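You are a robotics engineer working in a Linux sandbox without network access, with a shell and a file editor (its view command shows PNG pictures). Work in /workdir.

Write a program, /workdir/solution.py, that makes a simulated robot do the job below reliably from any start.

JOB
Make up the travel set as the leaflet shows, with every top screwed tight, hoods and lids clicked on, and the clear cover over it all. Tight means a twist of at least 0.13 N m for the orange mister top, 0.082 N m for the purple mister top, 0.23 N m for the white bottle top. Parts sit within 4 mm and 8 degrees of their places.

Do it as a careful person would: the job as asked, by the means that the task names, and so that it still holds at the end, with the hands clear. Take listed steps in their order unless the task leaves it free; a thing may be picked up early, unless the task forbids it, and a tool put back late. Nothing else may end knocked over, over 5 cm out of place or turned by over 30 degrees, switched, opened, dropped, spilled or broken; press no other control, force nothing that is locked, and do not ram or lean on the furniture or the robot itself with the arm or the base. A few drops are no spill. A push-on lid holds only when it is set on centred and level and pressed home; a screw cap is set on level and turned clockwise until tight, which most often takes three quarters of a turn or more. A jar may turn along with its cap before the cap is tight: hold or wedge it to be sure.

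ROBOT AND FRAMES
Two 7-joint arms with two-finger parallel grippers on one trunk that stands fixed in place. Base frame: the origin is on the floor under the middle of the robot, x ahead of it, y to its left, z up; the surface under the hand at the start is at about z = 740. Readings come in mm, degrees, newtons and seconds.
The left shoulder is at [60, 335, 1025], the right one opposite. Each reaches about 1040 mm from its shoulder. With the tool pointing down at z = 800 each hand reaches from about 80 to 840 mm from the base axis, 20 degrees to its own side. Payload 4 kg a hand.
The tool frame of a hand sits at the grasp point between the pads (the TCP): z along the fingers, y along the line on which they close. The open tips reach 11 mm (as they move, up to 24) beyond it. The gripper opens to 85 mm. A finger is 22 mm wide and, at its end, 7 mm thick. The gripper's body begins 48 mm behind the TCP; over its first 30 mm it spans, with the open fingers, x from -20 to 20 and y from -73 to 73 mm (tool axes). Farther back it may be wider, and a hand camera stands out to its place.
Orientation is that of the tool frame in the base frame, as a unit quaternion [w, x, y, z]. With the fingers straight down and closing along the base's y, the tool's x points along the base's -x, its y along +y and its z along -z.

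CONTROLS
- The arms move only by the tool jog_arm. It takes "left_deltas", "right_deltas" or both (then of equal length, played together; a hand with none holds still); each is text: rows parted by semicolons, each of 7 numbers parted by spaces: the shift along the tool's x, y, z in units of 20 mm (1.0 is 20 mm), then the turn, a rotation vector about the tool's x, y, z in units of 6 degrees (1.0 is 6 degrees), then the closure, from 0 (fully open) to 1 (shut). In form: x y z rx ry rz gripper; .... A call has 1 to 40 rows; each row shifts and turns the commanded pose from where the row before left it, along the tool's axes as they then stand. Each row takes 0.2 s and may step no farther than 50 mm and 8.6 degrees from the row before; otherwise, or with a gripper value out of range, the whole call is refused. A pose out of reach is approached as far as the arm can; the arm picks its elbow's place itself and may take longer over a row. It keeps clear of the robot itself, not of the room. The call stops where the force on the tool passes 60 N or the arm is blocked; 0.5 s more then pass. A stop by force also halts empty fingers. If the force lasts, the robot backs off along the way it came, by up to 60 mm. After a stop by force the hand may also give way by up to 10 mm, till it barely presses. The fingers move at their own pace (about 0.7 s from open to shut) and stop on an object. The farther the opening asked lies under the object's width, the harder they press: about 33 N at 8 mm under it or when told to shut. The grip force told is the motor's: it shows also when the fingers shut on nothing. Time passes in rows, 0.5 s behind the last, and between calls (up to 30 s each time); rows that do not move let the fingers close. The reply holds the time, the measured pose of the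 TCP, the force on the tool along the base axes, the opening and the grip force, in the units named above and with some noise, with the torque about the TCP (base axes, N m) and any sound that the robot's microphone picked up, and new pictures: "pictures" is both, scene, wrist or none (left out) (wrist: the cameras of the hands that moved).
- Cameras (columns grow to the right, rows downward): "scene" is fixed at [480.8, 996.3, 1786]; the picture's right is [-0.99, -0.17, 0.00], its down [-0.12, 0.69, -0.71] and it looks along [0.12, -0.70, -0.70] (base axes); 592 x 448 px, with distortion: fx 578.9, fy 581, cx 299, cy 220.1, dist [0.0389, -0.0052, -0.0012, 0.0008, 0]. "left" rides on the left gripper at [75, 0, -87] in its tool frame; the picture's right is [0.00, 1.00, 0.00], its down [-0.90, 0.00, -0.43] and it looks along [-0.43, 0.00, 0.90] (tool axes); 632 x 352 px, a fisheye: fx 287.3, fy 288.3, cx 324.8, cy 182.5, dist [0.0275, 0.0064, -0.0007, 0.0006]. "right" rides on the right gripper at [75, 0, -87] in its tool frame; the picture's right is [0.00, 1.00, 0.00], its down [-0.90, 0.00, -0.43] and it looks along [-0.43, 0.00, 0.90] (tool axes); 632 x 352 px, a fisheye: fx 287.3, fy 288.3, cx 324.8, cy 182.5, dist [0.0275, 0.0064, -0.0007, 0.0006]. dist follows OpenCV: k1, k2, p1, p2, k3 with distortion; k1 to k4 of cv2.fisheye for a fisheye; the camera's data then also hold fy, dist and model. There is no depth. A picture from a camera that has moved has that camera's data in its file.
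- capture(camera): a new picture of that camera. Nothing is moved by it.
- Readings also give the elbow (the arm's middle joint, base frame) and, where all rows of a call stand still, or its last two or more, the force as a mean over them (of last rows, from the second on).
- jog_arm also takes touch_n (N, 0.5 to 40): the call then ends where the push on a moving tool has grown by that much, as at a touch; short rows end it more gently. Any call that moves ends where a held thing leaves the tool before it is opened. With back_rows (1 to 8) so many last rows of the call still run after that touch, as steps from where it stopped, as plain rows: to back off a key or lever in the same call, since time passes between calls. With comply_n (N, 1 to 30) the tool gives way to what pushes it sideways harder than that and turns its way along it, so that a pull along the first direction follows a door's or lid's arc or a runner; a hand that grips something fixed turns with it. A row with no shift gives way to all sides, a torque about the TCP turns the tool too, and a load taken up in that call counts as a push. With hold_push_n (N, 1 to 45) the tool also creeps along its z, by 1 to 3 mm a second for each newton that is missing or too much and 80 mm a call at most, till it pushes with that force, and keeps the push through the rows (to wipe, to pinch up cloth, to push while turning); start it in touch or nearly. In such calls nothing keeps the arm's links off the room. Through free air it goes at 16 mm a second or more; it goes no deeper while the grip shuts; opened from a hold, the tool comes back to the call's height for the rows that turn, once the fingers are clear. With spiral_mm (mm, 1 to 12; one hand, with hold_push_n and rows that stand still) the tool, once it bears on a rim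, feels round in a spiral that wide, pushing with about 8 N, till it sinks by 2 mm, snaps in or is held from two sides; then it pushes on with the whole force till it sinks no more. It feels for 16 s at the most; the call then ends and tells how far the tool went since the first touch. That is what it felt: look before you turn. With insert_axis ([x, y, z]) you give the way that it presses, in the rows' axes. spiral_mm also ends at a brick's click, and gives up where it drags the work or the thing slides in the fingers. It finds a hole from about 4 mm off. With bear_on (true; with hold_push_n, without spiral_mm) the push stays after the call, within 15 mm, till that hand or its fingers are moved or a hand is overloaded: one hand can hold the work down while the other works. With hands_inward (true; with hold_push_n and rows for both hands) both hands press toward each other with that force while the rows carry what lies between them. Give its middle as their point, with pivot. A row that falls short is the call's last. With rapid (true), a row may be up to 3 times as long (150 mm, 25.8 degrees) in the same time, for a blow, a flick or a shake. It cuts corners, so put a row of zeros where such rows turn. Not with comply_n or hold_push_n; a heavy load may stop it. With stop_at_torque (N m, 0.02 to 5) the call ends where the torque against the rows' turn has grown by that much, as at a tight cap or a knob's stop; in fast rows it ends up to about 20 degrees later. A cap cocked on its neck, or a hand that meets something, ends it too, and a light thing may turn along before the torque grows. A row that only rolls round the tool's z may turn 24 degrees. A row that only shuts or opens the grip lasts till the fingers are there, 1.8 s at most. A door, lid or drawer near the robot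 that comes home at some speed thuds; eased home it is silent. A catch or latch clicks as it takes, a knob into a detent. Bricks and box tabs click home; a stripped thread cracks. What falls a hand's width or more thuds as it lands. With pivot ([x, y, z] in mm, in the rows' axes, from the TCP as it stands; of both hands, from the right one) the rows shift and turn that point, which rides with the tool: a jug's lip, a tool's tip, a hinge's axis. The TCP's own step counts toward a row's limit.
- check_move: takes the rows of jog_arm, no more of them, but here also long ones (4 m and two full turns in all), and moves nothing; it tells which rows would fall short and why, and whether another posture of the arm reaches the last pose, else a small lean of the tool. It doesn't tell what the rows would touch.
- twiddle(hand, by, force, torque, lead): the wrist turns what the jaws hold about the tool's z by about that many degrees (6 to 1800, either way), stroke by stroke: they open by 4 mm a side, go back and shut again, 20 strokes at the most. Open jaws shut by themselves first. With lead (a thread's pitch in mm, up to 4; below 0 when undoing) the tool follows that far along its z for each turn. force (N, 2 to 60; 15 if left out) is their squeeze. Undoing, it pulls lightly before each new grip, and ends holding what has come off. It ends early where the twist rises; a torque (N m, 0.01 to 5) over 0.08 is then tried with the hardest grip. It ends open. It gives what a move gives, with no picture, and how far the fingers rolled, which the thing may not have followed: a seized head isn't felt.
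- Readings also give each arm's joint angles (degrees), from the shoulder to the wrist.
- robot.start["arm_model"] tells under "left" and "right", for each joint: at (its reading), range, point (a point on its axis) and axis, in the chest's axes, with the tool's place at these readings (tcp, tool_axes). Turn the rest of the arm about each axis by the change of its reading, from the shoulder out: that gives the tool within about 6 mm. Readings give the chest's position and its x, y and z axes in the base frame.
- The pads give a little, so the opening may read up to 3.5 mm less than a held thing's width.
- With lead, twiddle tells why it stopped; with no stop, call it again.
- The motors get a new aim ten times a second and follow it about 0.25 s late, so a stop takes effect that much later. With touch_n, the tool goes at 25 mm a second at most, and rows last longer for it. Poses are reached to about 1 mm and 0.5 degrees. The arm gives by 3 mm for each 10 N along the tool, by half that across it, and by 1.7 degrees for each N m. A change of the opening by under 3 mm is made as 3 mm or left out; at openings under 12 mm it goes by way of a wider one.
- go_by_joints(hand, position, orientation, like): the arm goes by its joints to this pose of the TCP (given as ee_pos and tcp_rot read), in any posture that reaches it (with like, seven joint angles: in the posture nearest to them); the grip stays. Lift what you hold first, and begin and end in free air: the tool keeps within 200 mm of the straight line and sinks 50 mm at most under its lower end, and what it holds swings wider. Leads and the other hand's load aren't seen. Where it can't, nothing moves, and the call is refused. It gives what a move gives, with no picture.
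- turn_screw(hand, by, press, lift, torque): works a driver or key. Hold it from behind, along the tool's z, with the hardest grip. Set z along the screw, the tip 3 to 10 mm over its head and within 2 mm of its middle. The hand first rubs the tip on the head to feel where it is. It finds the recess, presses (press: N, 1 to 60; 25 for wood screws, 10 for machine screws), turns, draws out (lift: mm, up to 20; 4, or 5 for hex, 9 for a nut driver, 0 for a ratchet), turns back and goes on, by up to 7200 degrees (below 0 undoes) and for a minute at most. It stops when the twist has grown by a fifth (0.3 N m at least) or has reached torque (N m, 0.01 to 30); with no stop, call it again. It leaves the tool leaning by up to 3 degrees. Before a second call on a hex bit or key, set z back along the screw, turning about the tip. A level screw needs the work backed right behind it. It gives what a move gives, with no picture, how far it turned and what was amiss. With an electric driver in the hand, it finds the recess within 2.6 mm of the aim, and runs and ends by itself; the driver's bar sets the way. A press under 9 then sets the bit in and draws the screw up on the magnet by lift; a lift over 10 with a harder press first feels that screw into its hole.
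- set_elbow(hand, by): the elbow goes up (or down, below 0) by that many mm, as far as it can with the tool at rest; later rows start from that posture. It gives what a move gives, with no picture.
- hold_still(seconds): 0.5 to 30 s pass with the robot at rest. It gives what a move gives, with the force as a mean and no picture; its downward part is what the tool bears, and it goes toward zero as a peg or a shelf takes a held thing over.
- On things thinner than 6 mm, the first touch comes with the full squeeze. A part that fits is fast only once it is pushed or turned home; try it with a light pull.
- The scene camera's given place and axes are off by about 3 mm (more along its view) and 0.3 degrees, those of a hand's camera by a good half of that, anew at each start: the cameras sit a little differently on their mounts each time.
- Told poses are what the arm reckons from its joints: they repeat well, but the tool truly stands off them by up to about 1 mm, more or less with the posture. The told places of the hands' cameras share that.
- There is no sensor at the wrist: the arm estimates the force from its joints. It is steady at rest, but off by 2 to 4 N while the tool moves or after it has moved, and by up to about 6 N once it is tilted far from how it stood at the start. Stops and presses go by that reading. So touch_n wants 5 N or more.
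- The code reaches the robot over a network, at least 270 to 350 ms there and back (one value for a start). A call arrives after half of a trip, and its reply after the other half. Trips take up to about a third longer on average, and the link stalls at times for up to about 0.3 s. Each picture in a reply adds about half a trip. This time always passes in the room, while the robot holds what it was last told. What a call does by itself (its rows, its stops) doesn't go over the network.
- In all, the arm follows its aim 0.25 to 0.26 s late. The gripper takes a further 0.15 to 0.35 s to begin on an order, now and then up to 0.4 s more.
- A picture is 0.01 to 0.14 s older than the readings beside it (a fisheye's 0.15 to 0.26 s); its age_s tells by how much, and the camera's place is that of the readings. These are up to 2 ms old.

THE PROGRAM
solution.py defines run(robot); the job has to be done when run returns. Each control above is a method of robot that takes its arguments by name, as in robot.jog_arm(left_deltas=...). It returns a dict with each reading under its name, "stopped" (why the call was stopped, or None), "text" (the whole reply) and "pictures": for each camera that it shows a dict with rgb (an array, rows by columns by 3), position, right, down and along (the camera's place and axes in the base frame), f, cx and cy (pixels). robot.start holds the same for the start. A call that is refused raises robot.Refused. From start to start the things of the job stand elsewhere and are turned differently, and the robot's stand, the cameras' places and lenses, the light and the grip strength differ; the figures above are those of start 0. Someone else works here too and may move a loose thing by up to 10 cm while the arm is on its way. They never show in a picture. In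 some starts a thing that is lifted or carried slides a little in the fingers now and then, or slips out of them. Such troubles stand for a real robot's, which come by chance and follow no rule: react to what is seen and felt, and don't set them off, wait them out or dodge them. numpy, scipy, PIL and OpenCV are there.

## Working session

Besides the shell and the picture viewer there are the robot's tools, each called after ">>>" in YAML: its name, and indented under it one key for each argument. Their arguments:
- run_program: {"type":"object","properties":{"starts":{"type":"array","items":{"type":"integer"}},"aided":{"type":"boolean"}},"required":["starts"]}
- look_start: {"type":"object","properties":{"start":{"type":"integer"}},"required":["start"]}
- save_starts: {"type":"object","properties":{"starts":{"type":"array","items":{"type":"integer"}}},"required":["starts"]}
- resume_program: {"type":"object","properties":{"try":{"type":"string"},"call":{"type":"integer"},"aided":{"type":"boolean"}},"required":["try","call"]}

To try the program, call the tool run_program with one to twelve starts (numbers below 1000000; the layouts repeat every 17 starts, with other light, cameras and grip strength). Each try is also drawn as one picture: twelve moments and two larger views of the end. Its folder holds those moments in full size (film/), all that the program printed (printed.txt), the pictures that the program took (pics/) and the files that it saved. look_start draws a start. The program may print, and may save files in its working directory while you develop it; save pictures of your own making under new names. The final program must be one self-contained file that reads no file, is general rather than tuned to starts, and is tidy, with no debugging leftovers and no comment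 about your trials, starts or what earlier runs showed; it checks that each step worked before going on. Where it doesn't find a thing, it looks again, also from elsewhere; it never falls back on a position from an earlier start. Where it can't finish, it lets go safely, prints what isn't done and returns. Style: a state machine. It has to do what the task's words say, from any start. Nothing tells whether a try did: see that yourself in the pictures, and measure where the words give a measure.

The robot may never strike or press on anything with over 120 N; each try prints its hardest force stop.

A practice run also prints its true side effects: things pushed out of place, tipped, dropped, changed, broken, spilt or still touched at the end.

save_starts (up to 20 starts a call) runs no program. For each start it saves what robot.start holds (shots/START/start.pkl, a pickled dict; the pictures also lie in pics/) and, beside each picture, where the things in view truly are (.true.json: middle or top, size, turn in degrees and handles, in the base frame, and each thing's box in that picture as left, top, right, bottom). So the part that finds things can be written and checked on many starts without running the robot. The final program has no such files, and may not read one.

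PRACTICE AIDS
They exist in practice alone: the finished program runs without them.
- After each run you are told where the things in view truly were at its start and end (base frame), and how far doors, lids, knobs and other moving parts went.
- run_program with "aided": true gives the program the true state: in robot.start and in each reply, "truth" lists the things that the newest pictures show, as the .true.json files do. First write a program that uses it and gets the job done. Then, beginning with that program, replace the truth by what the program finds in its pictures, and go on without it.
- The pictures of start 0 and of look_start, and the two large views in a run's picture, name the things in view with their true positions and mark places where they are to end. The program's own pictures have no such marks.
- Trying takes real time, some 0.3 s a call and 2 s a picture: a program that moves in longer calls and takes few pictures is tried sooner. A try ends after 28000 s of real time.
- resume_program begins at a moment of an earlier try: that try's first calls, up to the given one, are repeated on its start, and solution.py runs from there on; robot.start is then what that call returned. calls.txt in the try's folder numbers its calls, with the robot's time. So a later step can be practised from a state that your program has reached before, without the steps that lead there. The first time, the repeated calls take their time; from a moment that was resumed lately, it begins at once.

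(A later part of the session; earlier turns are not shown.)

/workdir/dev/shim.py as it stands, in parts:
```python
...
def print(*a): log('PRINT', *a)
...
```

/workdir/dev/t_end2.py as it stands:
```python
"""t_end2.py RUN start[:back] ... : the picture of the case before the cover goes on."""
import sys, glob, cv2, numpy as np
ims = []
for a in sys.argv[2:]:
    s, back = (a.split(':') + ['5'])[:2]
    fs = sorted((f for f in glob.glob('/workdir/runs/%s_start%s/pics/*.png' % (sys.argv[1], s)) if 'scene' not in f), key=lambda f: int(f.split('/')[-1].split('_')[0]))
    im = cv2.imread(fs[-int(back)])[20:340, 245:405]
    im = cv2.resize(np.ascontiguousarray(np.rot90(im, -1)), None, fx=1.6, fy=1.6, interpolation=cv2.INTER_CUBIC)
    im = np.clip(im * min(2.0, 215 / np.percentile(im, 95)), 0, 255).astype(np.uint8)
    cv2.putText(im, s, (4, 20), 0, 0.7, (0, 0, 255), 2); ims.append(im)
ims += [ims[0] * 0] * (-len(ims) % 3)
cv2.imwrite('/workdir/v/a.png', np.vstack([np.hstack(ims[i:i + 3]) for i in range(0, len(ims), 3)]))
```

>>> run_program:
  starts: [62,63,64,65,66,67,68,69,70,71,72,73]
  aided: false

```text
start 62: the program ran to its end; ended at 1940 s after 755 calls; force stops 0; side effects: none; picture: runs/050_start62/film.png
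truly, at the start (base frame, mm): travel case middle [730.0, 60.0, 755.0], turned -92.0 degrees; mister bottle middle [676.0, -160.0, 785.0], turned -80.0 degrees; mister bottle middle [684.0, -258.0, 785.0], turned -89.0 degrees; green squeeze bottle middle [612.0, 65.0, 783.0], turned -89.0 degrees; yellow squeeze bottle middle [566.0, -129.0, 783.0], turned -84.0 degrees; pink squeeze bottle middle [610.0, -36.0, 783.0], turned -120.0 degrees; cream pot middle [556.0, 213.0, 755.0], turned -97.0 degrees; cream pot middle [576.0, 137.0, 755.0], turned -104.0 degrees; travel funnel middle [550.0, 279.0, 767.0], turned -83.0 degrees; dropper middle [743.0, -348.0, 788.0], turned -95.0 degrees; cream spatula middle [747.0, -298.0, 785.0], turned -95.0 degrees; case cover middle [741.0, 446.0, 806.0], turned -6.0 degrees; orange mister top middle [753.0, -233.0, 803.0], turned -95.0 degrees; orange mister hood middle [555.0, -205.0, 752.0], turned -110.0 degrees; purple mister top middle [757.0, -179.0, 803.0], turned -95.0 degrees; purple mister hood middle [683.0, -395.0, 752.0], turned -54.0 degrees
truly, at the end (base frame, mm): travel case middle [733.0, 61.0, 755.0], turned -92.0 degrees; mister bottle middle [768.0, 180.0, 793.0], turned -67.0 degrees; mister bottle middle [765.0, 120.0, 793.0], turned -62.0 degrees; green squeeze bottle middle [763.0, 60.0, 791.0], turned -87.0 degrees; yellow squeeze bottle middle [762.0, -1.0, 791.0], turned -57.0 degrees; pink squeeze bottle middle [762.0, -60.0, 791.0], turned -117.0 degrees; cream pot middle [704.0, 107.0, 773.0], turned -103.0 degrees; cream pot middle [705.0, 174.0, 773.0], turned -93.0 degrees; travel funnel middle [702.0, 40.0, 785.0], turned -94.0 degrees; dropper middle [700.0, -18.0, 790.0], turned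 -68.0 degrees; cream spatula middle [698.0, -63.0, 787.0], turned -91.0 degrees; case cover middle [733.0, 61.0, 827.0], turned -91.0 degrees; orange mister top middle [768.0, 180.0, 809.0], turned -167.0 degrees; orange mister hood middle [768.0, 180.0, 854.0], turned -75.0 degrees; purple mister top middle [765.0, 120.0, 809.0], turned -163.0 degrees; purple mister hood middle [765.0, 120.0, 854.0], turned -15.0 degrees
done: mister bottle at well 1
done: mister bottle at well 2
done: green bottle at well 3
done: yellow bottle at well 4
done: pink bottle at well 5
done: orange mister top at well 1
done: purple mister top at well 2
done: orange hood at well 1
done: purple hood at well 2
done: white bottle top at well 3
approach: the white bottle top is not where it was seen
done: white bottle top at well 4
done: white bottle top at well 5
done: cream pot at well 6
done: cream pot at well 7
done: pot lid at well 6
done: pot lid at well 7
done: funnel at well 8
done: dropper at well 9
done: spatula at well 10
done: cover
The travel set is made up.

start 63: the program ran to its end; ended at 2051 s after 796 calls; force stops 0; side effects: none; picture: runs/050_start63/film.png
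truly, at the start (base frame, mm): travel case middle [722.0, 63.0, 755.0], turned -92.0 degrees; mister bottle middle [741.0, -138.0, 785.0], turned -103.0 degrees; mister bottle middle [606.0, -211.0, 785.0], turned -88.0 degrees; green squeeze bottle middle [612.0, 36.0, 783.0], turned -84.0 degrees; yellow squeeze bottle middle [542.0, -94.0, 783.0], turned -107.0 degrees; pink squeeze bottle middle [601.0, -49.0, 783.0], turned -102.0 degrees; cream pot middle [560.0, 211.0, 755.0], turned -102.0 degrees; cream pot middle [600.0, 125.0, 755.0], turned -58.0 degrees; travel funnel middle [531.0, 299.0, 767.0], turned -89.0 degrees; dropper middle [740.0, -383.0, 788.0], turned -106.0 degrees; cream spatula middle [754.0, -335.0, 785.0], turned -106.0 degrees; case cover middle [668.0, 426.0, 806.0], turned -6.0 degrees; orange mister top middle [773.0, -273.0, 803.0], turned -106.0 degrees; orange mister hood middle [678.0, -291.0, 752.0], turned -77.0 degrees; purple mister top middle [788.0, -220.0, 803.0], turned -106.0 degrees; purple mister hood middle [653.0, -337.0, 752.0], turned -117.0 degrees
truly, at the end (base frame, mm): travel case middle [722.0, 63.0, 755.0], turned -92.0 degrees; mister bottle middle [758.0, 182.0, 793.0], turned -79.0 degrees; mister bottle middle [755.0, 122.0, 793.0], turned -37.0 degrees; green squeeze bottle middle [753.0, 62.0, 791.0], turned -90.0 degrees; yellow squeeze bottle middle [752.0, 2.0, 791.0], turned -88.0 degrees; pink squeeze bottle middle [749.0, -58.0, 791.0], turned -88.0 degrees; cream pot middle [693.0, 111.0, 773.0], turned -89.0 degrees; cream pot middle [695.0, 176.0, 773.0], turned -51.0 degrees; travel funnel middle [689.0, 44.0, 785.0], turned -137.0 degrees; dropper middle [689.0, -16.0, 790.0],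 turned -76.0 degrees; cream spatula middle [688.0, -61.0, 787.0], turned -93.0 degrees; case cover middle [722.0, 63.0, 827.0], turned -92.0 degrees; orange mister top middle [758.0, 182.0, 809.0], turned -162.0 degrees; orange mister hood middle [758.0, 182.0, 854.0], turned -44.0 degrees; purple mister top middle [755.0, 122.0, 809.0], turned -172.0 degrees; purple mister hood middle [755.0, 122.0, 854.0], turned -84.0 degrees
done: mister bottle at well 1
done: mister bottle at well 2
done: green bottle at well 3
done: yellow bottle at well 4
done: pink bottle at well 5
done: orange mister top at well 1
insert: the purple mister top touched something on its way down
done: purple mister top at well 2
done: orange hood at well 1
done: purple hood at well 2
done: white bottle top at well 3
done: white bottle top at well 4
done: white bottle top at well 5
done: cream pot at well 6
done: cream pot at well 7
done: pot lid at well 6
done: pot lid at well 7
done: funnel at well 8
done: dropper at well 9
done: spatula at well 10
insert: the cover does not go in
done: cover
The travel set is made up.

start 64: the program ran to its end; ended at 1821 s after 712 calls; force stops 0; side effects: none; picture: runs/050_start64/film.png
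truly, at the start (base frame, mm): travel case middle [710.0, 42.0, 755.0], turned -75.0 degrees; mister bottle middle [642.0, -174.0, 785.0], turned -86.0 degrees; mister bottle middle [643.0, -240.0, 785.0], turned -93.0 degrees; green squeeze bottle middle [561.0, 42.0, 783.0], turned -89.0 degrees; yellow squeeze bottle middle [543.0, -118.0, 783.0], turned -118.0 degrees; pink squeeze bottle middle [563.0, -44.0, 783.0], turned -80.0 degrees; cream pot middle [544.0, 194.0, 755.0], turned -95.0 degrees; cream pot middle [528.0, 113.0, 755.0], turned -87.0 degrees; travel funnel middle [535.0, 274.0, 767.0], turned -75.0 degrees; dropper middle [773.0, -374.0, 788.0], turned -69.0 degrees; cream spatula middle [755.0, -328.0, 785.0], turned -69.0 degrees; case cover middle [742.0, 388.0, 806.0], turned 1.0 degrees; orange mister top middle [731.0, -267.0, 803.0], turned -69.0 degrees; orange mister hood middle [626.0, -296.0, 752.0], turned -97.0 degrees; purple mister top middle [712.0, -216.0, 803.0], turned -69.0 degrees; purple mister hood middle [562.0, -390.0, 752.0], turned -84.0 degrees
truly, at the end (base frame, mm): travel case middle [713.0, 43.0, 755.0], turned -76.0 degrees; mister bottle middle [712.0, 167.0, 793.0], turned -56.0 degrees; mister bottle middle [728.0, 110.0, 793.0], turned -82.0 degrees; green squeeze bottle middle [742.0, 51.0, 791.0], turned -103.0 degrees; yellow squeeze bottle middle [757.0, -7.0, 791.0], turned -94.0 degrees; pink squeeze bottle middle [772.0, -65.0, 791.0], turned -81.0 degrees; cream pot middle [654.0, 143.0, 773.0], turned -93.0 degrees; cream pot middle [670.0, 80.0, 773.0], turned -84.0 degrees; travel funnel middle [687.0, 15.0, 785.0], turned -70.0 degrees; dropper middle [703.0, -42.0, 790.0], turned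 -42.0 degrees; cream spatula middle [714.0, -86.0, 787.0], turned -76.0 degrees; case cover middle [713.0, 43.0, 827.0], turned -76.0 degrees; orange mister top middle [712.0, 167.0, 809.0], turned -141.0 degrees; orange mister hood middle [712.0, 167.0, 854.0], turned -64.0 degrees; purple mister top middle [728.0, 110.0, 809.0], turned -148.0 degrees; purple mister hood middle [728.0, 110.0, 854.0], turned -12.0 degrees
done: mister bottle at well 1
done: mister bottle at well 2
done: green bottle at well 3
done: yellow bottle at well 4
done: pink bottle at well 5
done: orange mister top at well 1
done: purple mister top at well 2
done: orange hood at well 1
done: purple hood at well 2
done: white bottle top at well 3
done: white bottle top at well 4
done: white bottle top at well 5
done: cream pot at well 6
done: cream pot at well 7
done: pot lid at well 6
done: pot lid at well 7
done: funnel at well 8
done: dropper at well 9
done: spatula at well 10
done: cover
The travel set is made up.

start 65: the program ran to its end; ended at 1842 s after 694 calls; force stops 0; side effects: none; picture: runs/050_start65/film.png
truly, at the start (base frame, mm): travel case middle [681.0, 53.0, 755.0], turned -89.0 degrees; mister bottle middle [649.0, -171.0, 785.0], turned -71.0 degrees; mister bottle middle [723.0, -252.0, 785.0], turned -100.0 degrees; green squeeze bottle middle [565.0, 64.0, 783.0], turned -92.0 degrees; yellow squeeze bottle middle [522.0, -127.0, 783.0], turned -94.0 degrees; pink squeeze bottle middle [563.0, -8.0, 783.0], turned -78.0 degrees; cream pot middle [565.0, 208.0, 755.0], turned -96.0 degrees; cream pot middle [543.0, 127.0, 755.0], turned -95.0 degrees; travel funnel middle [549.0, 277.0, 767.0], turned -83.0 degrees; dropper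 middle [813.0, -360.0, 788.0], turned -104.0 degrees; cream spatula middle [825.0, -311.0, 785.0], turned -104.0 degrees; case cover middle [673.0, 409.0, 806.0], turned -4.0 degrees; orange mister top middle [842.0, -248.0, 803.0], turned -104.0 degrees; orange mister hood middle [607.0, -297.0, 752.0], turned -89.0 degrees; purple mister top middle [855.0, -195.0, 803.0], turned -104.0 degrees; purple mister hood middle [749.0, -395.0, 752.0], turned -64.0 degrees
truly, at the end (base frame, mm): travel case middle [684.0, 53.0, 755.0], turned -88.0 degrees; mister bottle middle [711.0, 174.0, 793.0], turned -81.0 degrees; mister bottle middle [713.0, 114.0, 793.0], turned -104.0 degrees; green squeeze bottle middle [715.0, 54.0, 791.0], turned -64.0 degrees; yellow squeeze bottle middle [718.0, -6.0, 791.0], turned -114.0 degrees; pink squeeze bottle middle [720.0, -66.0, 791.0], turned -97.0 degrees; cream pot middle [649.0, 165.0, 773.0], turned -81.0 degrees; cream pot middle [652.0, 98.0, 773.0], turned -110.0 degrees; travel funnel middle [653.0, 31.0, 785.0], turned -133.0 degrees; dropper middle [657.0, -27.0, 790.0], turned -76.0 degrees; cream spatula middle [658.0, -73.0, 787.0], turned -88.0 degrees; case cover middle [685.0, 53.0, 827.0], turned -88.0 degrees; orange mister top middle [711.0, 174.0, 809.0], turned 160.0 degrees; orange mister hood middle [711.0, 174.0, 854.0], turned -45.0 degrees; purple mister top middle [713.0, 114.0, 809.0], turned 158.0 degrees; purple mister hood middle [713.0, 114.0, 854.0], turned -23.0 degrees
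done: mister bottle at well 1
done: mister bottle at well 2
done: green bottle at well 3
done: yellow bottle at well 4
done: pink bottle at well 5
done: orange mister top at well 1
done: purple mister top at well 2
done: orange hood at well 1
done: purple hood at well 2
done: white bottle top at well 3
done: white bottle top at well 4
done: white bottle top at well 5
done: cream pot at well 6
done: cream pot at well 7
done: pot lid at well 6
done: pot lid at well 7
done: funnel at well 8
done: dropper at well 9
done: spatula at well 10
done: cover
The travel set is made up.

start 66: the program ran to its end; ended at 1866 s after 720 calls; force stops 0; side effects: none; picture: runs/050_start66/film.png
truly, at the start (base frame, mm): travel case middle [733.0, 25.0, 755.0], turned -91.0 degrees; mister bottle middle [621.0, -185.0, 785.0], turned -86.0 degrees; mister bottle middle [638.0, -258.0, 785.0], turned -89.0 degrees; green squeeze bottle middle [549.0, 34.0, 783.0], turned -94.0 degrees; yellow squeeze bottle middle [557.0, -132.0, 783.0], turned -55.0 degrees; pink squeeze bottle middle [620.0, 11.0, 783.0], turned -100.0 degrees; cream pot middle [598.0, 183.0, 755.0], turned -83.0 degrees; cream pot middle [610.0, 108.0, 755.0], turned -94.0 degrees; travel funnel middle [545.0, 266.0, 767.0], turned -128.0 degrees; dropper middle [712.0, -379.0, 788.0], turned -119.0 degrees; cream spatula middle [736.0, -335.0, 785.0], turned -119.0 degrees; case cover middle [713.0, 426.0, 806.0], turned 3.0 degrees; orange mister top middle [767.0, -278.0, 803.0], turned -119.0 degrees; orange mister hood middle [578.0, -293.0, 752.0], turned -89.0 degrees; purple mister top middle [794.0, -230.0, 803.0], turned -119.0 degrees; purple mister hood middle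 [560.0, -378.0, 752.0], turned -83.0 degrees
truly, at the end (base frame, mm): travel case middle [737.0, 28.0, 755.0], turned -91.0 degrees; mister bottle middle [769.0, 148.0, 793.0], turned -98.0 degrees; mister bottle middle [769.0, 88.0, 793.0], turned -70.0 degrees; green squeeze bottle middle [768.0, 27.0, 791.0], turned -119.0 degrees; yellow squeeze bottle middle [768.0, -33.0, 791.0], turned -26.0 degrees; pink squeeze bottle middle [766.0, -93.0, 791.0], turned -123.0 degrees; cream pot middle [707.0, 73.0, 773.0], turned -105.0 degrees; cream pot middle [706.0, 140.0, 773.0], turned -90.0 degrees; travel funnel middle [705.0, 7.0, 785.0], turned -140.0 degrees; dropper middle [706.0, -51.0, 790.0], turned -91.0 degrees; cream spatula middle [705.0, -96.0, 787.0], turned -90.0 degrees; case cover middle [737.0, 27.0, 827.0], turned -91.0 degrees; orange mister top middle [769.0, 148.0, 809.0], turned 140.0 degrees; purple mister top middle [769.0, 88.0, 809.0], turned 170.0 degrees; purple mister hood middle [769.0, 88.0, 854.0], turned -14.0 degrees; white bottle top middle [768.0, 27.0, 832.0], turned -142.0 degrees
done: mister bottle at well 1
done: mister bottle at well 2
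done: green bottle at well 3
done: yellow bottle at well 4
done: pink bottle at well 5
done: orange mister top at well 1
done: purple mister top at well 2
done: orange hood at well 1
done: purple hood at well 2
done: white bottle top at well 3
done: white bottle top at well 4
done: white bottle top at well 5
done: cream pot at well 6
done: cream pot at well 7
done: pot lid at well 6
done: pot lid at well 7
done: funnel at well 8
done: dropper at well 9
done: spatula at well 10
done: cover
The travel set is made up.

start 67: the program ran to its end; ended at 1804 s after 690 calls; force stops 0; side effects: none; picture: runs/050_start67/film.png
truly, at the start (base frame, mm): travel case middle [723.0, 38.0, 755.0], turned -86.0 degrees; mister bottle middle [659.0, -161.0, 785.0], turned -85.0 degrees; mister bottle middle [654.0, -216.0, 785.0], turned -80.0 degrees; green squeeze bottle middle [551.0, 42.0, 783.0], turned -109.0 degrees; yellow squeeze bottle middle [552.0, -118.0, 783.0], turned -111.0 degrees; pink squeeze bottle middle [526.0, -30.0, 783.0], turned -77.0 degrees; cream pot middle [548.0, 188.0, 755.0], turned -74.0 degrees; cream pot middle [557.0, 112.0, 755.0], turned -111.0 degrees; travel funnel middle [548.0, 297.0, 767.0], turned -77.0 degrees; dropper middle [806.0, -379.0, 788.0], turned -62.0 degrees; cream spatula middle [783.0, -335.0, 785.0], turned -62.0 degrees; case cover middle [698.0, 420.0, 806.0], turned 1.0 degrees; orange mister top middle [752.0, -277.0, 803.0], turned -62.0 degrees; orange mister hood middle [647.0, -272.0, 752.0], turned -108.0 degrees; purple mister top middle [726.0, -229.0, 803.0], turned -62.0 degrees; purple mister hood middle [646.0, -333.0, 752.0], turned -96.0 degrees
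truly, at the end (base frame, mm): travel case middle [727.0, 39.0, 755.0], turned -85.0 degrees; mister bottle middle [748.0, 161.0, 793.0], turned -68.0 degrees; mister bottle middle [753.0, 102.0, 793.0], turned -65.0 degrees; green squeeze bottle middle [758.0, 41.0, 791.0], turned -143.0 degrees; yellow squeeze bottle middle [762.0, -19.0, 791.0], turned -148.0 degrees; pink squeeze bottle middle [768.0, -78.0, 791.0], turned -114.0 degrees; cream pot middle [692.0, 82.0, 773.0], turned -87.0 degrees; cream pot middle [687.0, 148.0, 773.0], turned -102.0 degrees; travel funnel middle [697.0, 15.0, 785.0], turned -115.0 degrees; dropper middle [701.0, -43.0, 791.0], turned -34.0 degrees; cream spatula middle [706.0, -88.0, 787.0], turned -86.0 degrees; case cover middle [728.0, 39.0, 827.0], turned -85.0 degrees; orange mister top middle [748.0, 161.0, 809.0], turned -170.0 degrees; purple mister top middle [753.0, 102.0, 809.0], turned -136.0 degrees; purple mister hood middle [753.0, 102.0, 854.0], turned -64.0 degrees; white bottle top middle [762.0, -19.0, 832.0], turned -156.0 degrees
done: mister bottle at well 1
done: mister bottle at well 2
done: green bottle at well 3
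done: yellow bottle at well 4
done: pink bottle at well 5
done: orange mister top at well 1
done: purple mister top at well 2
done: orange hood at well 1
done: purple hood at well 2
done: white bottle top at well 3
done: white bottle top at well 4
done: white bottle top at well 5
done: cream pot at well 6
done: cream pot at well 7
done: pot lid at well 6
done: pot lid at well 7
done: funnel at well 8
done: dropper at well 9
done: spatula at well 10
done: cover
The travel set is made up.

start 68: the program ran to its end; ended at 1880 s after 731 calls; force stops 0; side effects: none; picture: runs/050_start68/film.png
truly, at the start (base frame, mm): travel case middle [734.0, 33.0, 755.0], turned -96.0 degrees; mister bottle middle [632.0, -172.0, 785.0], turned -102.0 degrees; mister bottle middle [641.0, -237.0, 785.0], turned -86.0 degrees; green squeeze bottle middle [606.0, 38.0, 783.0], turned -95.0 degrees; yellow squeeze bottle middle [536.0, -133.0, 783.0], turned -110.0 degrees; pink squeeze bottle middle [565.0, -19.0, 783.0], turned -95.0 degrees; cream pot middle [584.0, 211.0, 755.0], turned -81.0 degrees; cream pot middle [543.0, 115.0, 755.0], turned -74.0 degrees; travel funnel middle [564.0, 290.0, 767.0], turned -107.0 degrees; dropper middle [725.0, -347.0, 788.0], turned -114.0 degrees; cream spatula middle [746.0, -302.0, 785.0], turned -114.0 degrees; case cover middle [734.0, 432.0, 806.0], turned -3.0 degrees; orange mister top middle [773.0, -243.0, 803.0], turned -114.0 degrees; orange mister hood middle [652.0, -307.0, 752.0], turned -89.0 degrees; purple mister top middle [795.0, -192.0, 803.0], turned -114.0 degrees; purple mister hood middle [581.0, -367.0, 752.0], turned -70.0 degrees
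truly, at the end (base frame, mm): travel case middle [736.0, 35.0, 755.0], turned -95.0 degrees; mister bottle middle [777.0, 151.0, 793.0], turned -75.0 degrees; mister bottle middle [772.0, 92.0, 793.0], turned -35.0 degrees; green squeeze bottle middle [766.0, 32.0, 791.0], turned -39.0 degrees; yellow squeeze bottle middle [760.0, -28.0, 791.0], turned -61.0 degrees; pink squeeze bottle middle [756.0, -87.0, 791.0], turned -91.0 degrees; cream pot middle [716.0, 149.0, 773.0], turned -75.0 degrees; cream pot middle [709.0, 85.0, 773.0], turned -53.0 degrees; travel funnel middle [702.0, 16.0, 785.0], turned -135.0 degrees; dropper middle [698.0, -42.0, 790.0], turned -89.0 degrees; cream spatula middle [693.0, -86.0, 787.0], turned -95.0 degrees; case cover middle [735.0, 35.0, 827.0], turned -95.0 degrees; orange mister top middle [777.0, 151.0, 809.0], turned -177.0 degrees; purple mister top middle [772.0, 92.0, 809.0], turned 177.0 degrees; purple mister hood middle [772.0, 92.0, 854.0], turned -34.0 degrees; white bottle top middle [766.0, 32.0, 832.0], turned -141.0 degrees
done: mister bottle at well 1
done: mister bottle at well 2
done: green bottle at well 3
done: yellow bottle at well 4
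done: pink bottle at well 5
done: orange mister top at well 1
done: purple mister top at well 2
done: orange hood at well 1
approach: the purple hood is not where it was seen
done: purple hood at well 2
done: white bottle top at well 3
done: white bottle top at well 4
done: white bottle top at well 5
done: cream pot at well 6
done: cream pot at well 7
done: pot lid at well 6
done: pot lid at well 7
done: funnel at well 8
done: dropper at well 9
done: spatula at well 10
done: cover
The travel set is made up.

start 69: the program ran to its end; ended at 1924 s after 736 calls; force stops 0; side effects: none; picture: runs/050_start69/film.png
truly, at the start (base frame, mm): travel case middle [713.0, 46.0, 755.0], turned -96.0 degrees; mister bottle middle [645.0, -159.0, 785.0], turned -83.0 degrees; mister bottle middle [616.0, -243.0, 785.0], turned -84.0 degrees; green squeeze bottle middle [571.0, 34.0, 783.0], turned -71.0 degrees; yellow squeeze bottle middle [578.0, -119.0, 783.0], turned -103.0 degrees; pink squeeze bottle middle [537.0, -49.0, 783.0], turned -62.0 degrees; cream pot middle [531.0, 207.0, 755.0], turned -91.0 degrees; cream pot middle [585.0, 116.0, 755.0], turned -109.0 degrees; travel funnel middle [586.0, 323.0, 767.0], turned -105.0 degrees; dropper middle [712.0, -365.0, 788.0], turned -94.0 degrees; cream spatula middle [715.0, -315.0, 785.0], turned -94.0 degrees; case cover middle [675.0, 445.0, 806.0], turned -3.0 degrees; orange mister top middle [719.0, -250.0, 803.0], turned -94.0 degrees; orange mister hood middle [783.0, -211.0, 752.0], turned -82.0 degrees; purple mister top middle [722.0, -195.0, 803.0], turned -94.0 degrees; purple mister hood middle [650.0, -367.0, 752.0], turned -116.0 degrees
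truly, at the end (base frame, mm): travel case middle [718.0, 46.0, 755.0], turned -96.0 degrees; mister bottle middle [762.0, 161.0, 793.0], turned -71.0 degrees; mister bottle middle [755.0, 102.0, 793.0], turned -37.0 degrees; green squeeze bottle middle [748.0, 42.0, 791.0], turned -68.0 degrees; yellow squeeze bottle middle [743.0, -17.0, 791.0], turned -93.0 degrees; pink squeeze bottle middle [735.0, -78.0, 791.0], turned -62.0 degrees; cream pot middle [691.0, 96.0, 773.0], turned -85.0 degrees; cream pot middle [699.0, 160.0, 773.0], turned -101.0 degrees; travel funnel middle [685.0, 27.0, 785.0], turned -162.0 degrees; dropper middle [679.0, -30.0, 790.0], turned -65.0 degrees; cream spatula middle [674.0, -75.0, 787.0], turned -97.0 degrees; case cover middle [718.0, 45.0, 827.0], turned -96.0 degrees; orange mister top middle [762.0, 161.0, 809.0], turned -167.0 degrees; purple mister top middle [755.0, 102.0, 809.0], turned -167.0 degrees; purple mister hood middle [755.0, 102.0, 854.0], turned -80.0 degrees; white bottle top middle [748.0, 42.0, 832.0], turned -122.0 degrees
done: mister bottle at well 1
done: mister bottle at well 2
done: green bottle at well 3
done: yellow bottle at well 4
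done: pink bottle at well 5
done: orange mister top at well 1
done: purple mister top at well 2
done: orange hood at well 1
done: purple hood at well 2
done: white bottle top at well 3
done: white bottle top at well 4
done: white bottle top at well 5
done: cream pot at well 6
done: cream pot at well 7
done: pot lid at well 6
done: pot lid at well 7
done: funnel at well 8
done: dropper at well 9
done: spatula at well 10
done: cover
The travel set is made up.

start 70: the program ran to its end; ended at 1872 s after 733 calls; force stops 0; side effects: none; picture: runs/050_start70/film.png
truly, at the start (base frame, mm): travel case middle [730.0, 35.0, 755.0], turned -82.0 degrees; mister bottle middle [611.0, -186.0, 785.0], turned -87.0 degrees; mister bottle middle [629.0, -254.0, 785.0], turned -85.0 degrees; green squeeze bottle middle [538.0, 29.0, 783.0], turned -101.0 degrees; yellow squeeze bottle middle [557.0, -123.0, 783.0], turned -97.0 degrees; pink squeeze bottle middle [557.0, -42.0, 783.0], turned -106.0 degrees; cream pot middle [552.0, 196.0, 755.0], turned -84.0 degrees; cream pot middle [565.0, 109.0, 755.0], turned -69.0 degrees; travel funnel middle [554.0, 273.0, 767.0], turned -87.0 degrees; dropper middle [724.0, -345.0, 788.0], turned -112.0 degrees; cream spatula middle [743.0, -299.0, 785.0], turned -112.0 degrees; case cover middle [720.0, 443.0, 806.0], turned 7.0 degrees; orange mister top middle [767.0, -238.0, 803.0], turned -112.0 degrees; orange mister hood middle [569.0, -254.0, 752.0], turned -90.0 degrees; purple mister top middle [788.0, -187.0, 803.0], turned -112.0 degrees; purple mister hood middle [654.0, -327.0, 752.0], turned -114.0 degrees
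truly, at the end (base frame, mm): travel case middle [734.0, 34.0, 755.0], turned -83.0 degrees; mister bottle middle [750.0, 157.0, 793.0], turned -58.0 degrees; mister bottle middle [757.0, 98.0, 793.0], turned -62.0 degrees; green squeeze bottle middle [766.0, 38.0, 791.0], turned -108.0 degrees; yellow squeeze bottle middle [773.0, -21.0, 791.0], turned -119.0 degrees; pink squeeze bottle middle [781.0, -81.0, 791.0], turned -114.0 degrees; cream pot middle [697.0, 76.0, 773.0], turned -99.0 degrees; cream pot middle [689.0, 142.0, 773.0], turned -61.0 degrees; travel funnel middle [705.0, 10.0, 785.0], turned -98.0 degrees; dropper middle [714.0, -49.0, 790.0], turned -87.0 degrees; cream spatula middle [720.0, -94.0, 787.0], turned -83.0 degrees; case cover middle [735.0, 34.0, 827.0], turned -83.0 degrees; orange mister top middle [750.0, 157.0, 809.0], turned -174.0 degrees; purple mister top middle [757.0, 98.0, 809.0], turned 178.0 degrees; purple mister hood middle [757.0, 98.0, 854.0], turned -75.0 degrees; white bottle top middle [766.0, 38.0, 832.0], turned 151.0 degrees
done: mister bottle at well 1
done: mister bottle at well 2
done: green bottle at well 3
done: yellow bottle at well 4
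done: pink bottle at well 5
done: orange mister top at well 1
done: purple mister top at well 2
done: orange hood at well 1
done: purple hood at well 2
done: white bottle top at well 3
done: white bottle top at well 4
done: white bottle top at well 5
done: cream pot at well 6
done: cream pot at well 7
done: pot lid at well 6
done: pot lid at well 7
done: funnel at well 8
done: dropper at well 9
done: spatula at well 10
done: cover
The travel set is made up.

start 71: the program ran to its end; ended at 1856 s after 698 calls; force stops 0; side effects: none; picture: runs/050_start71/film.png
truly, at the start (base frame, mm): travel case middle [731.0, 25.0, 755.0], turned -87.0 degrees; mister bottle middle [708.0, -186.0, 785.0], turned -92.0 degrees; mister bottle middle [617.0, -233.0, 785.0], turned -125.0 degrees; green squeeze bottle middle [590.0, 23.0, 783.0], turned -90.0 degrees; yellow squeeze bottle middle [576.0, -127.0, 783.0], turned -101.0 degrees; pink squeeze bottle middle [558.0, -54.0, 783.0], turned -63.0 degrees; cream pot middle [565.0, 207.0, 755.0], turned -110.0 degrees; cream pot middle [586.0, 112.0, 755.0], turned -86.0 degrees; travel funnel middle [561.0, 304.0, 767.0], turned -74.0 degrees; dropper middle [773.0, -372.0, 788.0], turned -99.0 degrees; cream spatula middle [781.0, -323.0, 785.0], turned -99.0 degrees; case cover middle [687.0, 430.0, 806.0], turned 4.0 degrees; orange mister top middle [792.0, -259.0, 803.0], turned -99.0 degrees; orange mister hood middle [597.0, -318.0, 752.0], turned -115.0 degrees; purple mister top middle [800.0, -205.0, 803.0], turned -99.0 degrees; purple mister hood middle [556.0, -374.0, 752.0], turned -121.0 degrees
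truly, at the end (base frame, mm): travel case middle [734.0, 22.0, 755.0], turned -87.0 degrees; mister bottle middle [758.0, 144.0, 793.0], turned -67.0 degrees; mister bottle middle [762.0, 84.0, 793.0], turned -106.0 degrees; green squeeze bottle middle [765.0, 24.0, 791.0], turned -114.0 degrees; yellow squeeze bottle middle [768.0, -36.0, 791.0], turned -111.0 degrees; pink squeeze bottle middle [771.0, -96.0, 791.0], turned -85.0 degrees; cream pot middle [700.0, 67.0, 773.0], turned -135.0 degrees; cream pot middle [698.0, 132.0, 773.0], turned -80.0 degrees; travel funnel middle [703.0, -1.0, 785.0], turned -123.0 degrees; dropper middle [707.0, -59.0, 790.0], turned -73.0 degrees; cream spatula middle [710.0, -105.0, 787.0], turned -87.0 degrees; case cover middle [733.0, 22.0, 827.0], turned -87.0 degrees; orange mister top middle [758.0, 144.0, 809.0], turned -161.0 degrees; purple mister top middle [762.0, 84.0, 809.0], turned -171.0 degrees; purple mister hood middle [762.0, 84.0, 854.0], turned -46.0 degrees; white bottle top middle [765.0, 24.0, 832.0], turned -137.0 degrees
done: mister bottle at well 1
done: mister bottle at well 2
done: green bottle at well 3
done: yellow bottle at well 4
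done: pink bottle at well 5
done: orange mister top at well 1
done: purple mister top at well 2
done: orange hood at well 1
done: purple hood at well 2
done: white bottle top at well 3
done: white bottle top at well 4
done: white bottle top at well 5
done: cream pot at well 6
done: cream pot at well 7
done: pot lid at well 6
done: pot lid at well 7
done: funnel at well 8
done: dropper at well 9
done: spatula at well 10
done: cover
The travel set is made up.

start 72: the program ran to its end; ended at 1822 s after 710 calls; force stops 0; side effects: none; picture: runs/050_start72/film.png
truly, at the start (base frame, mm): travel case middle [721.0, 50.0, 755.0], turned -97.0 degrees; mister bottle middle [680.0, -154.0, 785.0], turned -94.0 degrees; mister bottle middle [625.0, -159.0, 785.0], turned -86.0 degrees; green squeeze bottle middle [543.0, 35.0, 783.0], turned -102.0 degrees; yellow squeeze bottle middle [580.0, -87.0, 783.0], turned -78.0 degrees; pink squeeze bottle middle [565.0, -25.0, 783.0], turned -88.0 degrees; cream pot middle [550.0, 208.0, 755.0], turned -103.0 degrees; cream pot middle [578.0, 137.0, 755.0], turned -104.0 degrees; travel funnel middle [551.0, 279.0, 767.0], turned -85.0 degrees; dropper middle [769.0, -367.0, 788.0], turned -92.0 degrees; cream spatula middle [771.0, -317.0, 785.0], turned -92.0 degrees; case cover middle [741.0, 430.0, 806.0], turned -16.0 degrees; orange mister top middle [774.0, -252.0, 803.0], turned -92.0 degrees; orange mister hood middle [669.0, -244.0, 752.0], turned -128.0 degrees; purple mister top middle [776.0, -197.0, 803.0], turned -92.0 degrees; purple mister hood middle [649.0, -360.0, 752.0], turned -116.0 degrees
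truly, at the end (base frame, mm): travel case middle [723.0, 47.0, 755.0], turned -97.0 degrees; mister bottle middle [767.0, 163.0, 793.0], turned -76.0 degrees; mister bottle middle [761.0, 104.0, 793.0], turned -38.0 degrees; green squeeze bottle middle [754.0, 44.0, 791.0], turned -91.0 degrees; yellow squeeze bottle middle [747.0, -16.0, 791.0], turned -64.0 degrees; pink squeeze bottle middle [740.0, -76.0, 791.0], turned -101.0 degrees; cream pot middle [698.0, 96.0, 773.0], turned -109.0 degrees; cream pot middle [706.0, 162.0, 773.0], turned -97.0 degrees; travel funnel middle [689.0, 29.0, 785.0], turned -97.0 degrees; dropper middle [683.0, -29.0, 790.0], turned -63.0 degrees; cream spatula middle [678.0, -74.0, 787.0], turned -98.0 degrees; case cover middle [723.0, 47.0, 827.0], turned -97.0 degrees; orange mister top middle [767.0, 163.0, 809.0], turned -163.0 degrees; orange mister hood middle [767.0, 163.0, 854.0], turned -98.0 degrees; purple mister top middle [761.0, 104.0, 809.0], turned -159.0 degrees; purple mister hood middle [761.0, 104.0, 854.0], turned -82.0 degrees
done: mister bottle at well 1
done: mister bottle at well 2
done: green bottle at well 3
done: yellow bottle at well 4
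done: pink bottle at well 5
done: orange mister top at well 1
done: purple mister top at well 2
done: orange hood at well 1
done: purple hood at well 2
done: white bottle top at well 3
done: white bottle top at well 4
done: white bottle top at well 5
done: cream pot at well 6
done: cream pot at well 7
done: pot lid at well 6
done: pot lid at well 7
done: funnel at well 8
done: dropper at well 9
done: spatula at well 10
done: cover
The travel set is made up.

start 73: the program ran to its end; ended at 1929 s after 715 calls; force stops 0; side effects: none; picture: runs/050_start73/film.png
truly, at the start (base frame, mm): travel case middle [729.0, 42.0, 755.0], turned -96.0 degrees; mister bottle middle [610.0, -110.0, 785.0], turned -82.0 degrees; mister bottle middle [651.0, -228.0, 785.0], turned -65.0 degrees; green squeeze bottle middle [595.0, 80.0, 783.0], turned -96.0 degrees; yellow squeeze bottle middle [537.0, -98.0, 783.0], turned -124.0 degrees; pink squeeze bottle middle [569.0, -9.0, 783.0], turned -59.0 degrees; cream pot middle [536.0, 197.0, 755.0], turned -78.0 degrees; cream pot middle [603.0, 144.0, 755.0], turned -105.0 degrees; travel funnel middle [567.0, 276.0, 767.0], turned -86.0 degrees; dropper middle [751.0, -391.0, 788.0], turned -79.0 degrees; cream spatula middle [742.0, -342.0, 785.0], turned -79.0 degrees; case cover middle [667.0, 423.0, 806.0], turned 2.0 degrees; orange mister top middle [729.0, -278.0, 803.0], turned -79.0 degrees; orange mister hood middle [566.0, -297.0, 752.0], turned -107.0 degrees; purple mister top middle [718.0, -224.0, 803.0], turned -79.0 degrees; purple mister hood middle [635.0, -391.0, 752.0], turned -106.0 degrees
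truly, at the end (base frame, mm): travel case middle [734.0, 44.0, 755.0], turned -96.0 degrees; mister bottle middle [776.0, 160.0, 793.0], turned -72.0 degrees; mister bottle middle [771.0, 101.0, 793.0], turned -31.0 degrees; green squeeze bottle middle [765.0, 41.0, 791.0], turned -97.0 degrees; yellow squeeze bottle middle [758.0, -19.0, 791.0], turned -92.0 degrees; pink squeeze bottle middle [752.0, -79.0, 791.0], turned -92.0 degrees; cream pot middle [708.0, 92.0, 773.0], turned -64.0 degrees; cream pot middle [714.0, 159.0, 773.0], turned -101.0 degrees; travel funnel middle [700.0, 26.0, 785.0], turned -101.0 degrees; dropper middle [695.0, -32.0, 790.0], turned -49.0 degrees; cream spatula middle [689.0, -77.0, 787.0], turned -96.0 degrees; case cover middle [734.0, 43.0, 827.0], turned -96.0 degrees; orange mister top middle [776.0, 160.0, 809.0], turned -147.0 degrees; orange mister hood middle [776.0, 160.0, 854.0], turned -69.0 degrees; purple mister top middle [771.0, 101.0, 809.0], turned -162.0 degrees; white bottle top middle [765.0, 41.0, 832.0], turned -176.0 degrees
done: mister bottle at well 1
done: mister bottle at well 2
done: green bottle at well 3
done: yellow bottle at well 4
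done: pink bottle at well 5
done: orange mister top at well 1
done: purple mister top at well 2
done: orange hood at well 1
done: purple hood at well 2
done: white bottle top at well 3
approach: the white bottle top is not where it was seen
done: white bottle top at well 4
done: white bottle top at well 5
done: cream pot at well 6
done: cream pot at well 7
done: pot lid at well 6
done: pot lid at well 7
done: funnel at well 8
done: dropper at well 9
done: spatula at well 10
done: cover
The travel set is made up.
```

```bash
cd /workdir; md5sum solution.py dev/final_A.py runs/050_start62/solution.py; grep -h -v '^done\|^The travel' runs/050_start*/printed.txt; grep -c "The travel set is made up" runs/050_start*/printed.txt | tr '\n' ' '; python dev/t_end2.py 050 62 63 64 65 66 67 68 69 70 71 72 73 && cp v/a.png v/before.png; python - <<'E'
import glob, cv2, numpy as np
ims = []
for s in range(62, 74):
    fs = sorted((f for f in glob.glob('/workdir/runs/050_start%d/pics/*.png' % s) if 'scene' not in f), key=lambda f: int(f.split('/')[-1].split('_')[0]))
    im = cv2.resize(cv2.imread(fs[-1])[:, 100:540], (384, 307))
    im = np.clip(im * min(2.0, 215 / np.percentile(im, 95)), 0, 255).astype(np.uint8)
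    cv2.putText(im, str(s), (4, 20), 0, 0.7, (0, 0, 255), 2); ims.append(im)
cv2.imwrite('/workdir/v/after.png', np.vstack([np.hstack(ims[i:i + 4]) for i in range(0, 12, 4)]))
E
head -5 runs/050_start63/calls.txt; grep -il "thud\|crack\|left the tool" runs/050_start*/calls.txt
```

```text
cab9e42ac9809121a20476fa0b3fb08e  solution.py
cab9e42ac9809121a20476fa0b3fb08e  dev/final_A.py
cab9e42ac9809121a20476fa0b3fb08e  runs/050_start62/solution.py
approach: the white bottle top is not where it was seen
insert: the purple mister top touched something on its way down
insert: the cover does not go in
approach: the purple hood is not where it was seen
approach: the white bottle top is not where it was seen
runs/050_start62/printed.txt:1 runs/050_start63/printed.txt:1 runs/050_start64/printed.txt:1 runs/050_start65/printed.txt:1 runs/050_start66/printed.txt:1 runs/050_start67/printed.txt:1 runs/050_start68/printed.txt:1 runs/050_start69/printed.txt:1 runs/050_start70/printed.txt:1 runs/050_start71/printed.txt:1 runs/050_start72/printed.txt:1 runs/050_start73/printed.txt:1 1 9.2 s go_by_joints
2 19.9 s go_by_joints
3 21.7 s jog_arm
4 25.4 s jog_arm
5 28.4 s jog_arm
```

View /workdir/v/before.png

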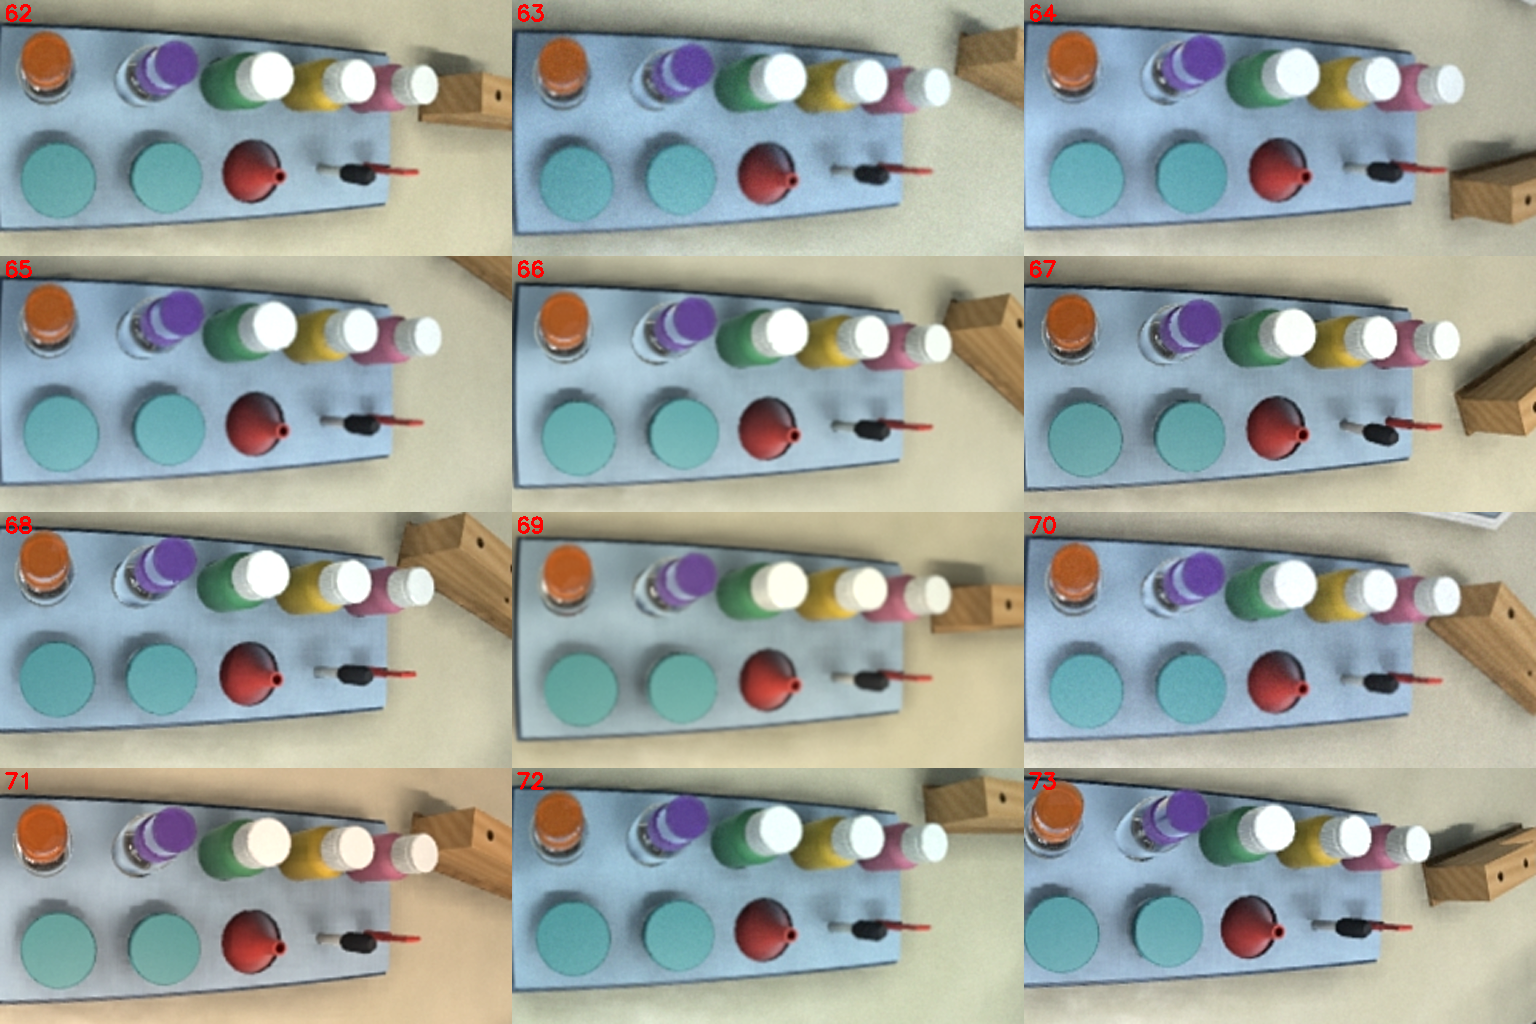

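View /workdir/v/after.png

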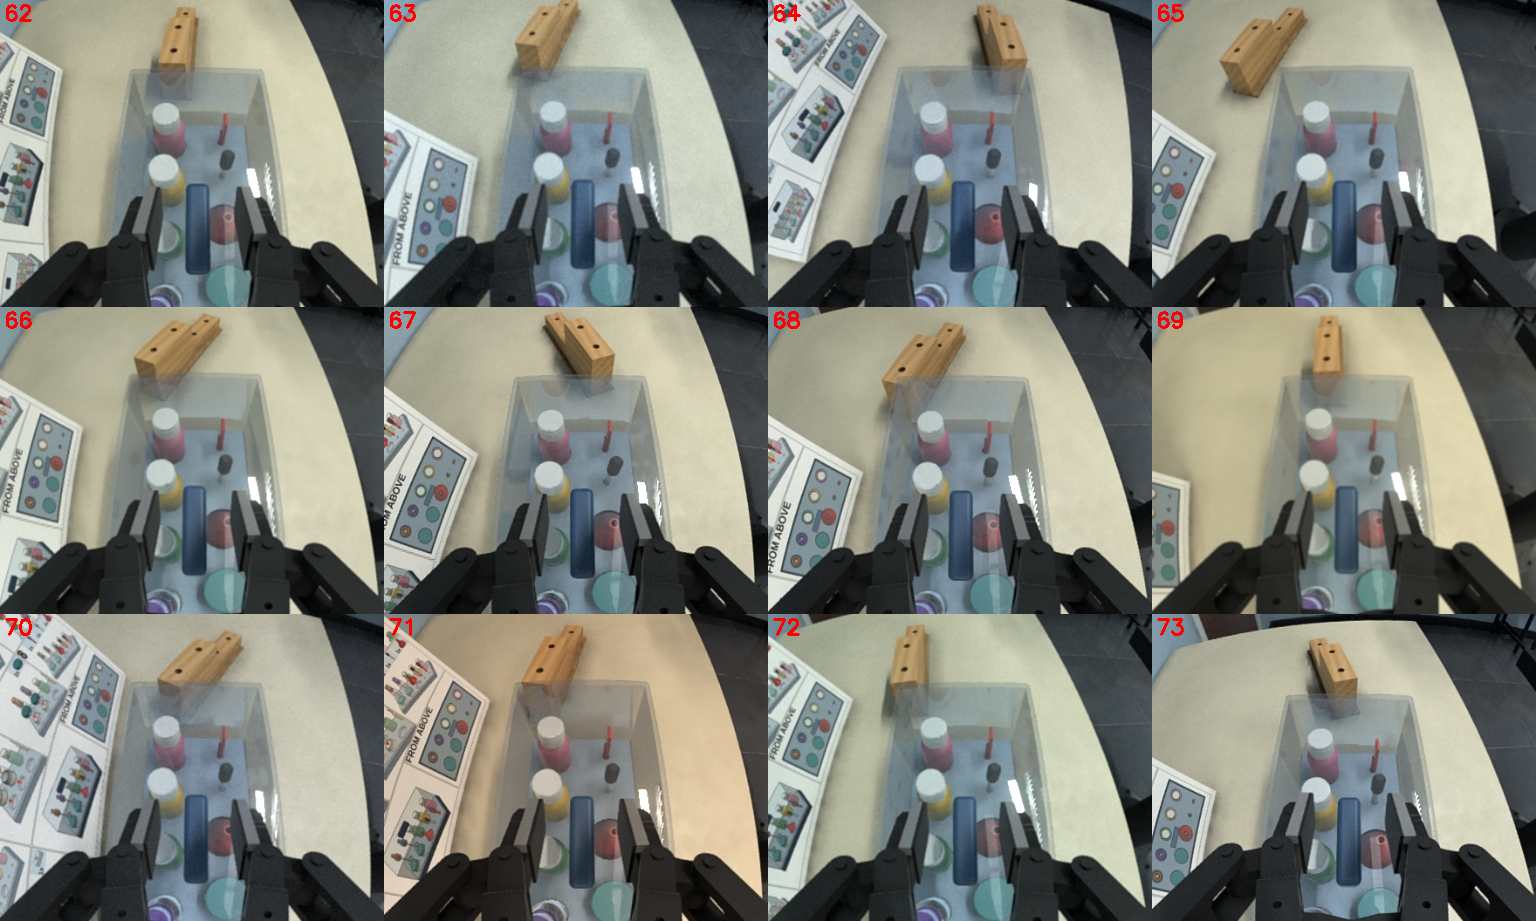

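```bash
cd /workdir; python - <<'E'
import numpy as np
W = [(-120,31),(-60,31),(0,31),(60,31),(120,31),(-112,-31),(-46,-31),(22,-31),(80,-31),(125,-31),(0,0)]
D = {62:'733 61 -92 768 180 765 120 763 60 762 -1 762 -60 705 174 704 107 702 40 700 -18 698 -63 733 61',
63:'722 63 -92 758 182 755 122 753 62 752 2 749 -58 695 176 693 111 689 44 689 -16 688 -61 722 63',
64:'713 43 -76 712 167 728 110 742 51 757 -7 772 -65 654 143 670 80 687 15 703 -42 714 -86 713 43',
65:'684 53 -88 711 174 713 114 715 54 718 -6 720 -66 649 165 652 98 653 31 657 -27 658 -73 685 53',
66:'737 28 -91 769 148 769 88 768 27 768 -33 766 -93 706 140 707 73 705 7 706 -51 705 -96 737 27',
67:'727 39 -85 748 161 753 102 758 41 762 -19 768 -78 687 148 692 82 697 15 701 -43 706 -88 728 39',
68:'736 35 -95 777 151 772 92 766 32 760 -28 756 -87 716 149 709 85 702 16 698 -42 693 -86 735 35',
69:'718 46 -96 762 161 755 102 748 42 743 -17 735 -78 699 160 691 96 685 27 679 -30 674 -75 718 45',
70:'734 34 -83 750 157 757 98 766 38 773 -21 781 -81 689 142 697 76 705 10 714 -49 720 -94 735 34',
71:'734 22 -87 758 144 762 84 765 24 768 -36 771 -96 698 132 700 67 703 -1 707 -59 710 -105 733 22',
72:'723 47 -97 767 163 761 104 754 44 747 -16 740 -76 706 162 698 96 689 29 683 -29 678 -74 723 47',
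73:'734 44 -96 776 160 771 101 765 41 758 -19 752 -79 714 159 708 92 700 26 695 -32 689 -77 734 43'}
for s, t in D.items():
    v = np.array(t.split(), float); a = np.radians(v[2]); R = np.array([[np.cos(a), -np.sin(a)], [np.sin(a), np.cos(a)]])
    e = np.linalg.norm(v[3:].reshape(-1, 2) - v[:2] - np.array(W) @ R.T, axis=1)
    print(s, 'worst %.1f mm (no. %d)' % (e.max(), e.argmax() + 1), 'dropper lean about %.1f deg' % np.degrees(np.arctan(e[8] / 31)))
E
```

```text
62 worst 2.2 mm (no. 5) dropper lean about 1.4 deg
63 worst 2.3 mm (no. 8) dropper lean about 1.4 deg
64 worst 2.2 mm (no. 6) dropper lean about 1.4 deg
65 worst 1.6 mm (no. 9) dropper lean about 2.9 deg
66 worst 2.0 mm (no. 6) dropper lean about 2.7 deg
67 worst 2.1 mm (no. 9) dropper lean about 3.9 deg
68 worst 1.7 mm (no. 4) dropper lean about 0.3 deg
69 worst 1.9 mm (no. 5) dropper lean about 0.7 deg
70 worst 1.9 mm (no. 8) dropper lean about 1.9 deg
71 worst 1.3 mm (no. 8) dropper lean about 1.0 deg
72 worst 1.5 mm (no. 1) dropper lean about 1.2 deg
73 worst 1.4 mm (no. 1) dropper lean about 0.7 deg
```

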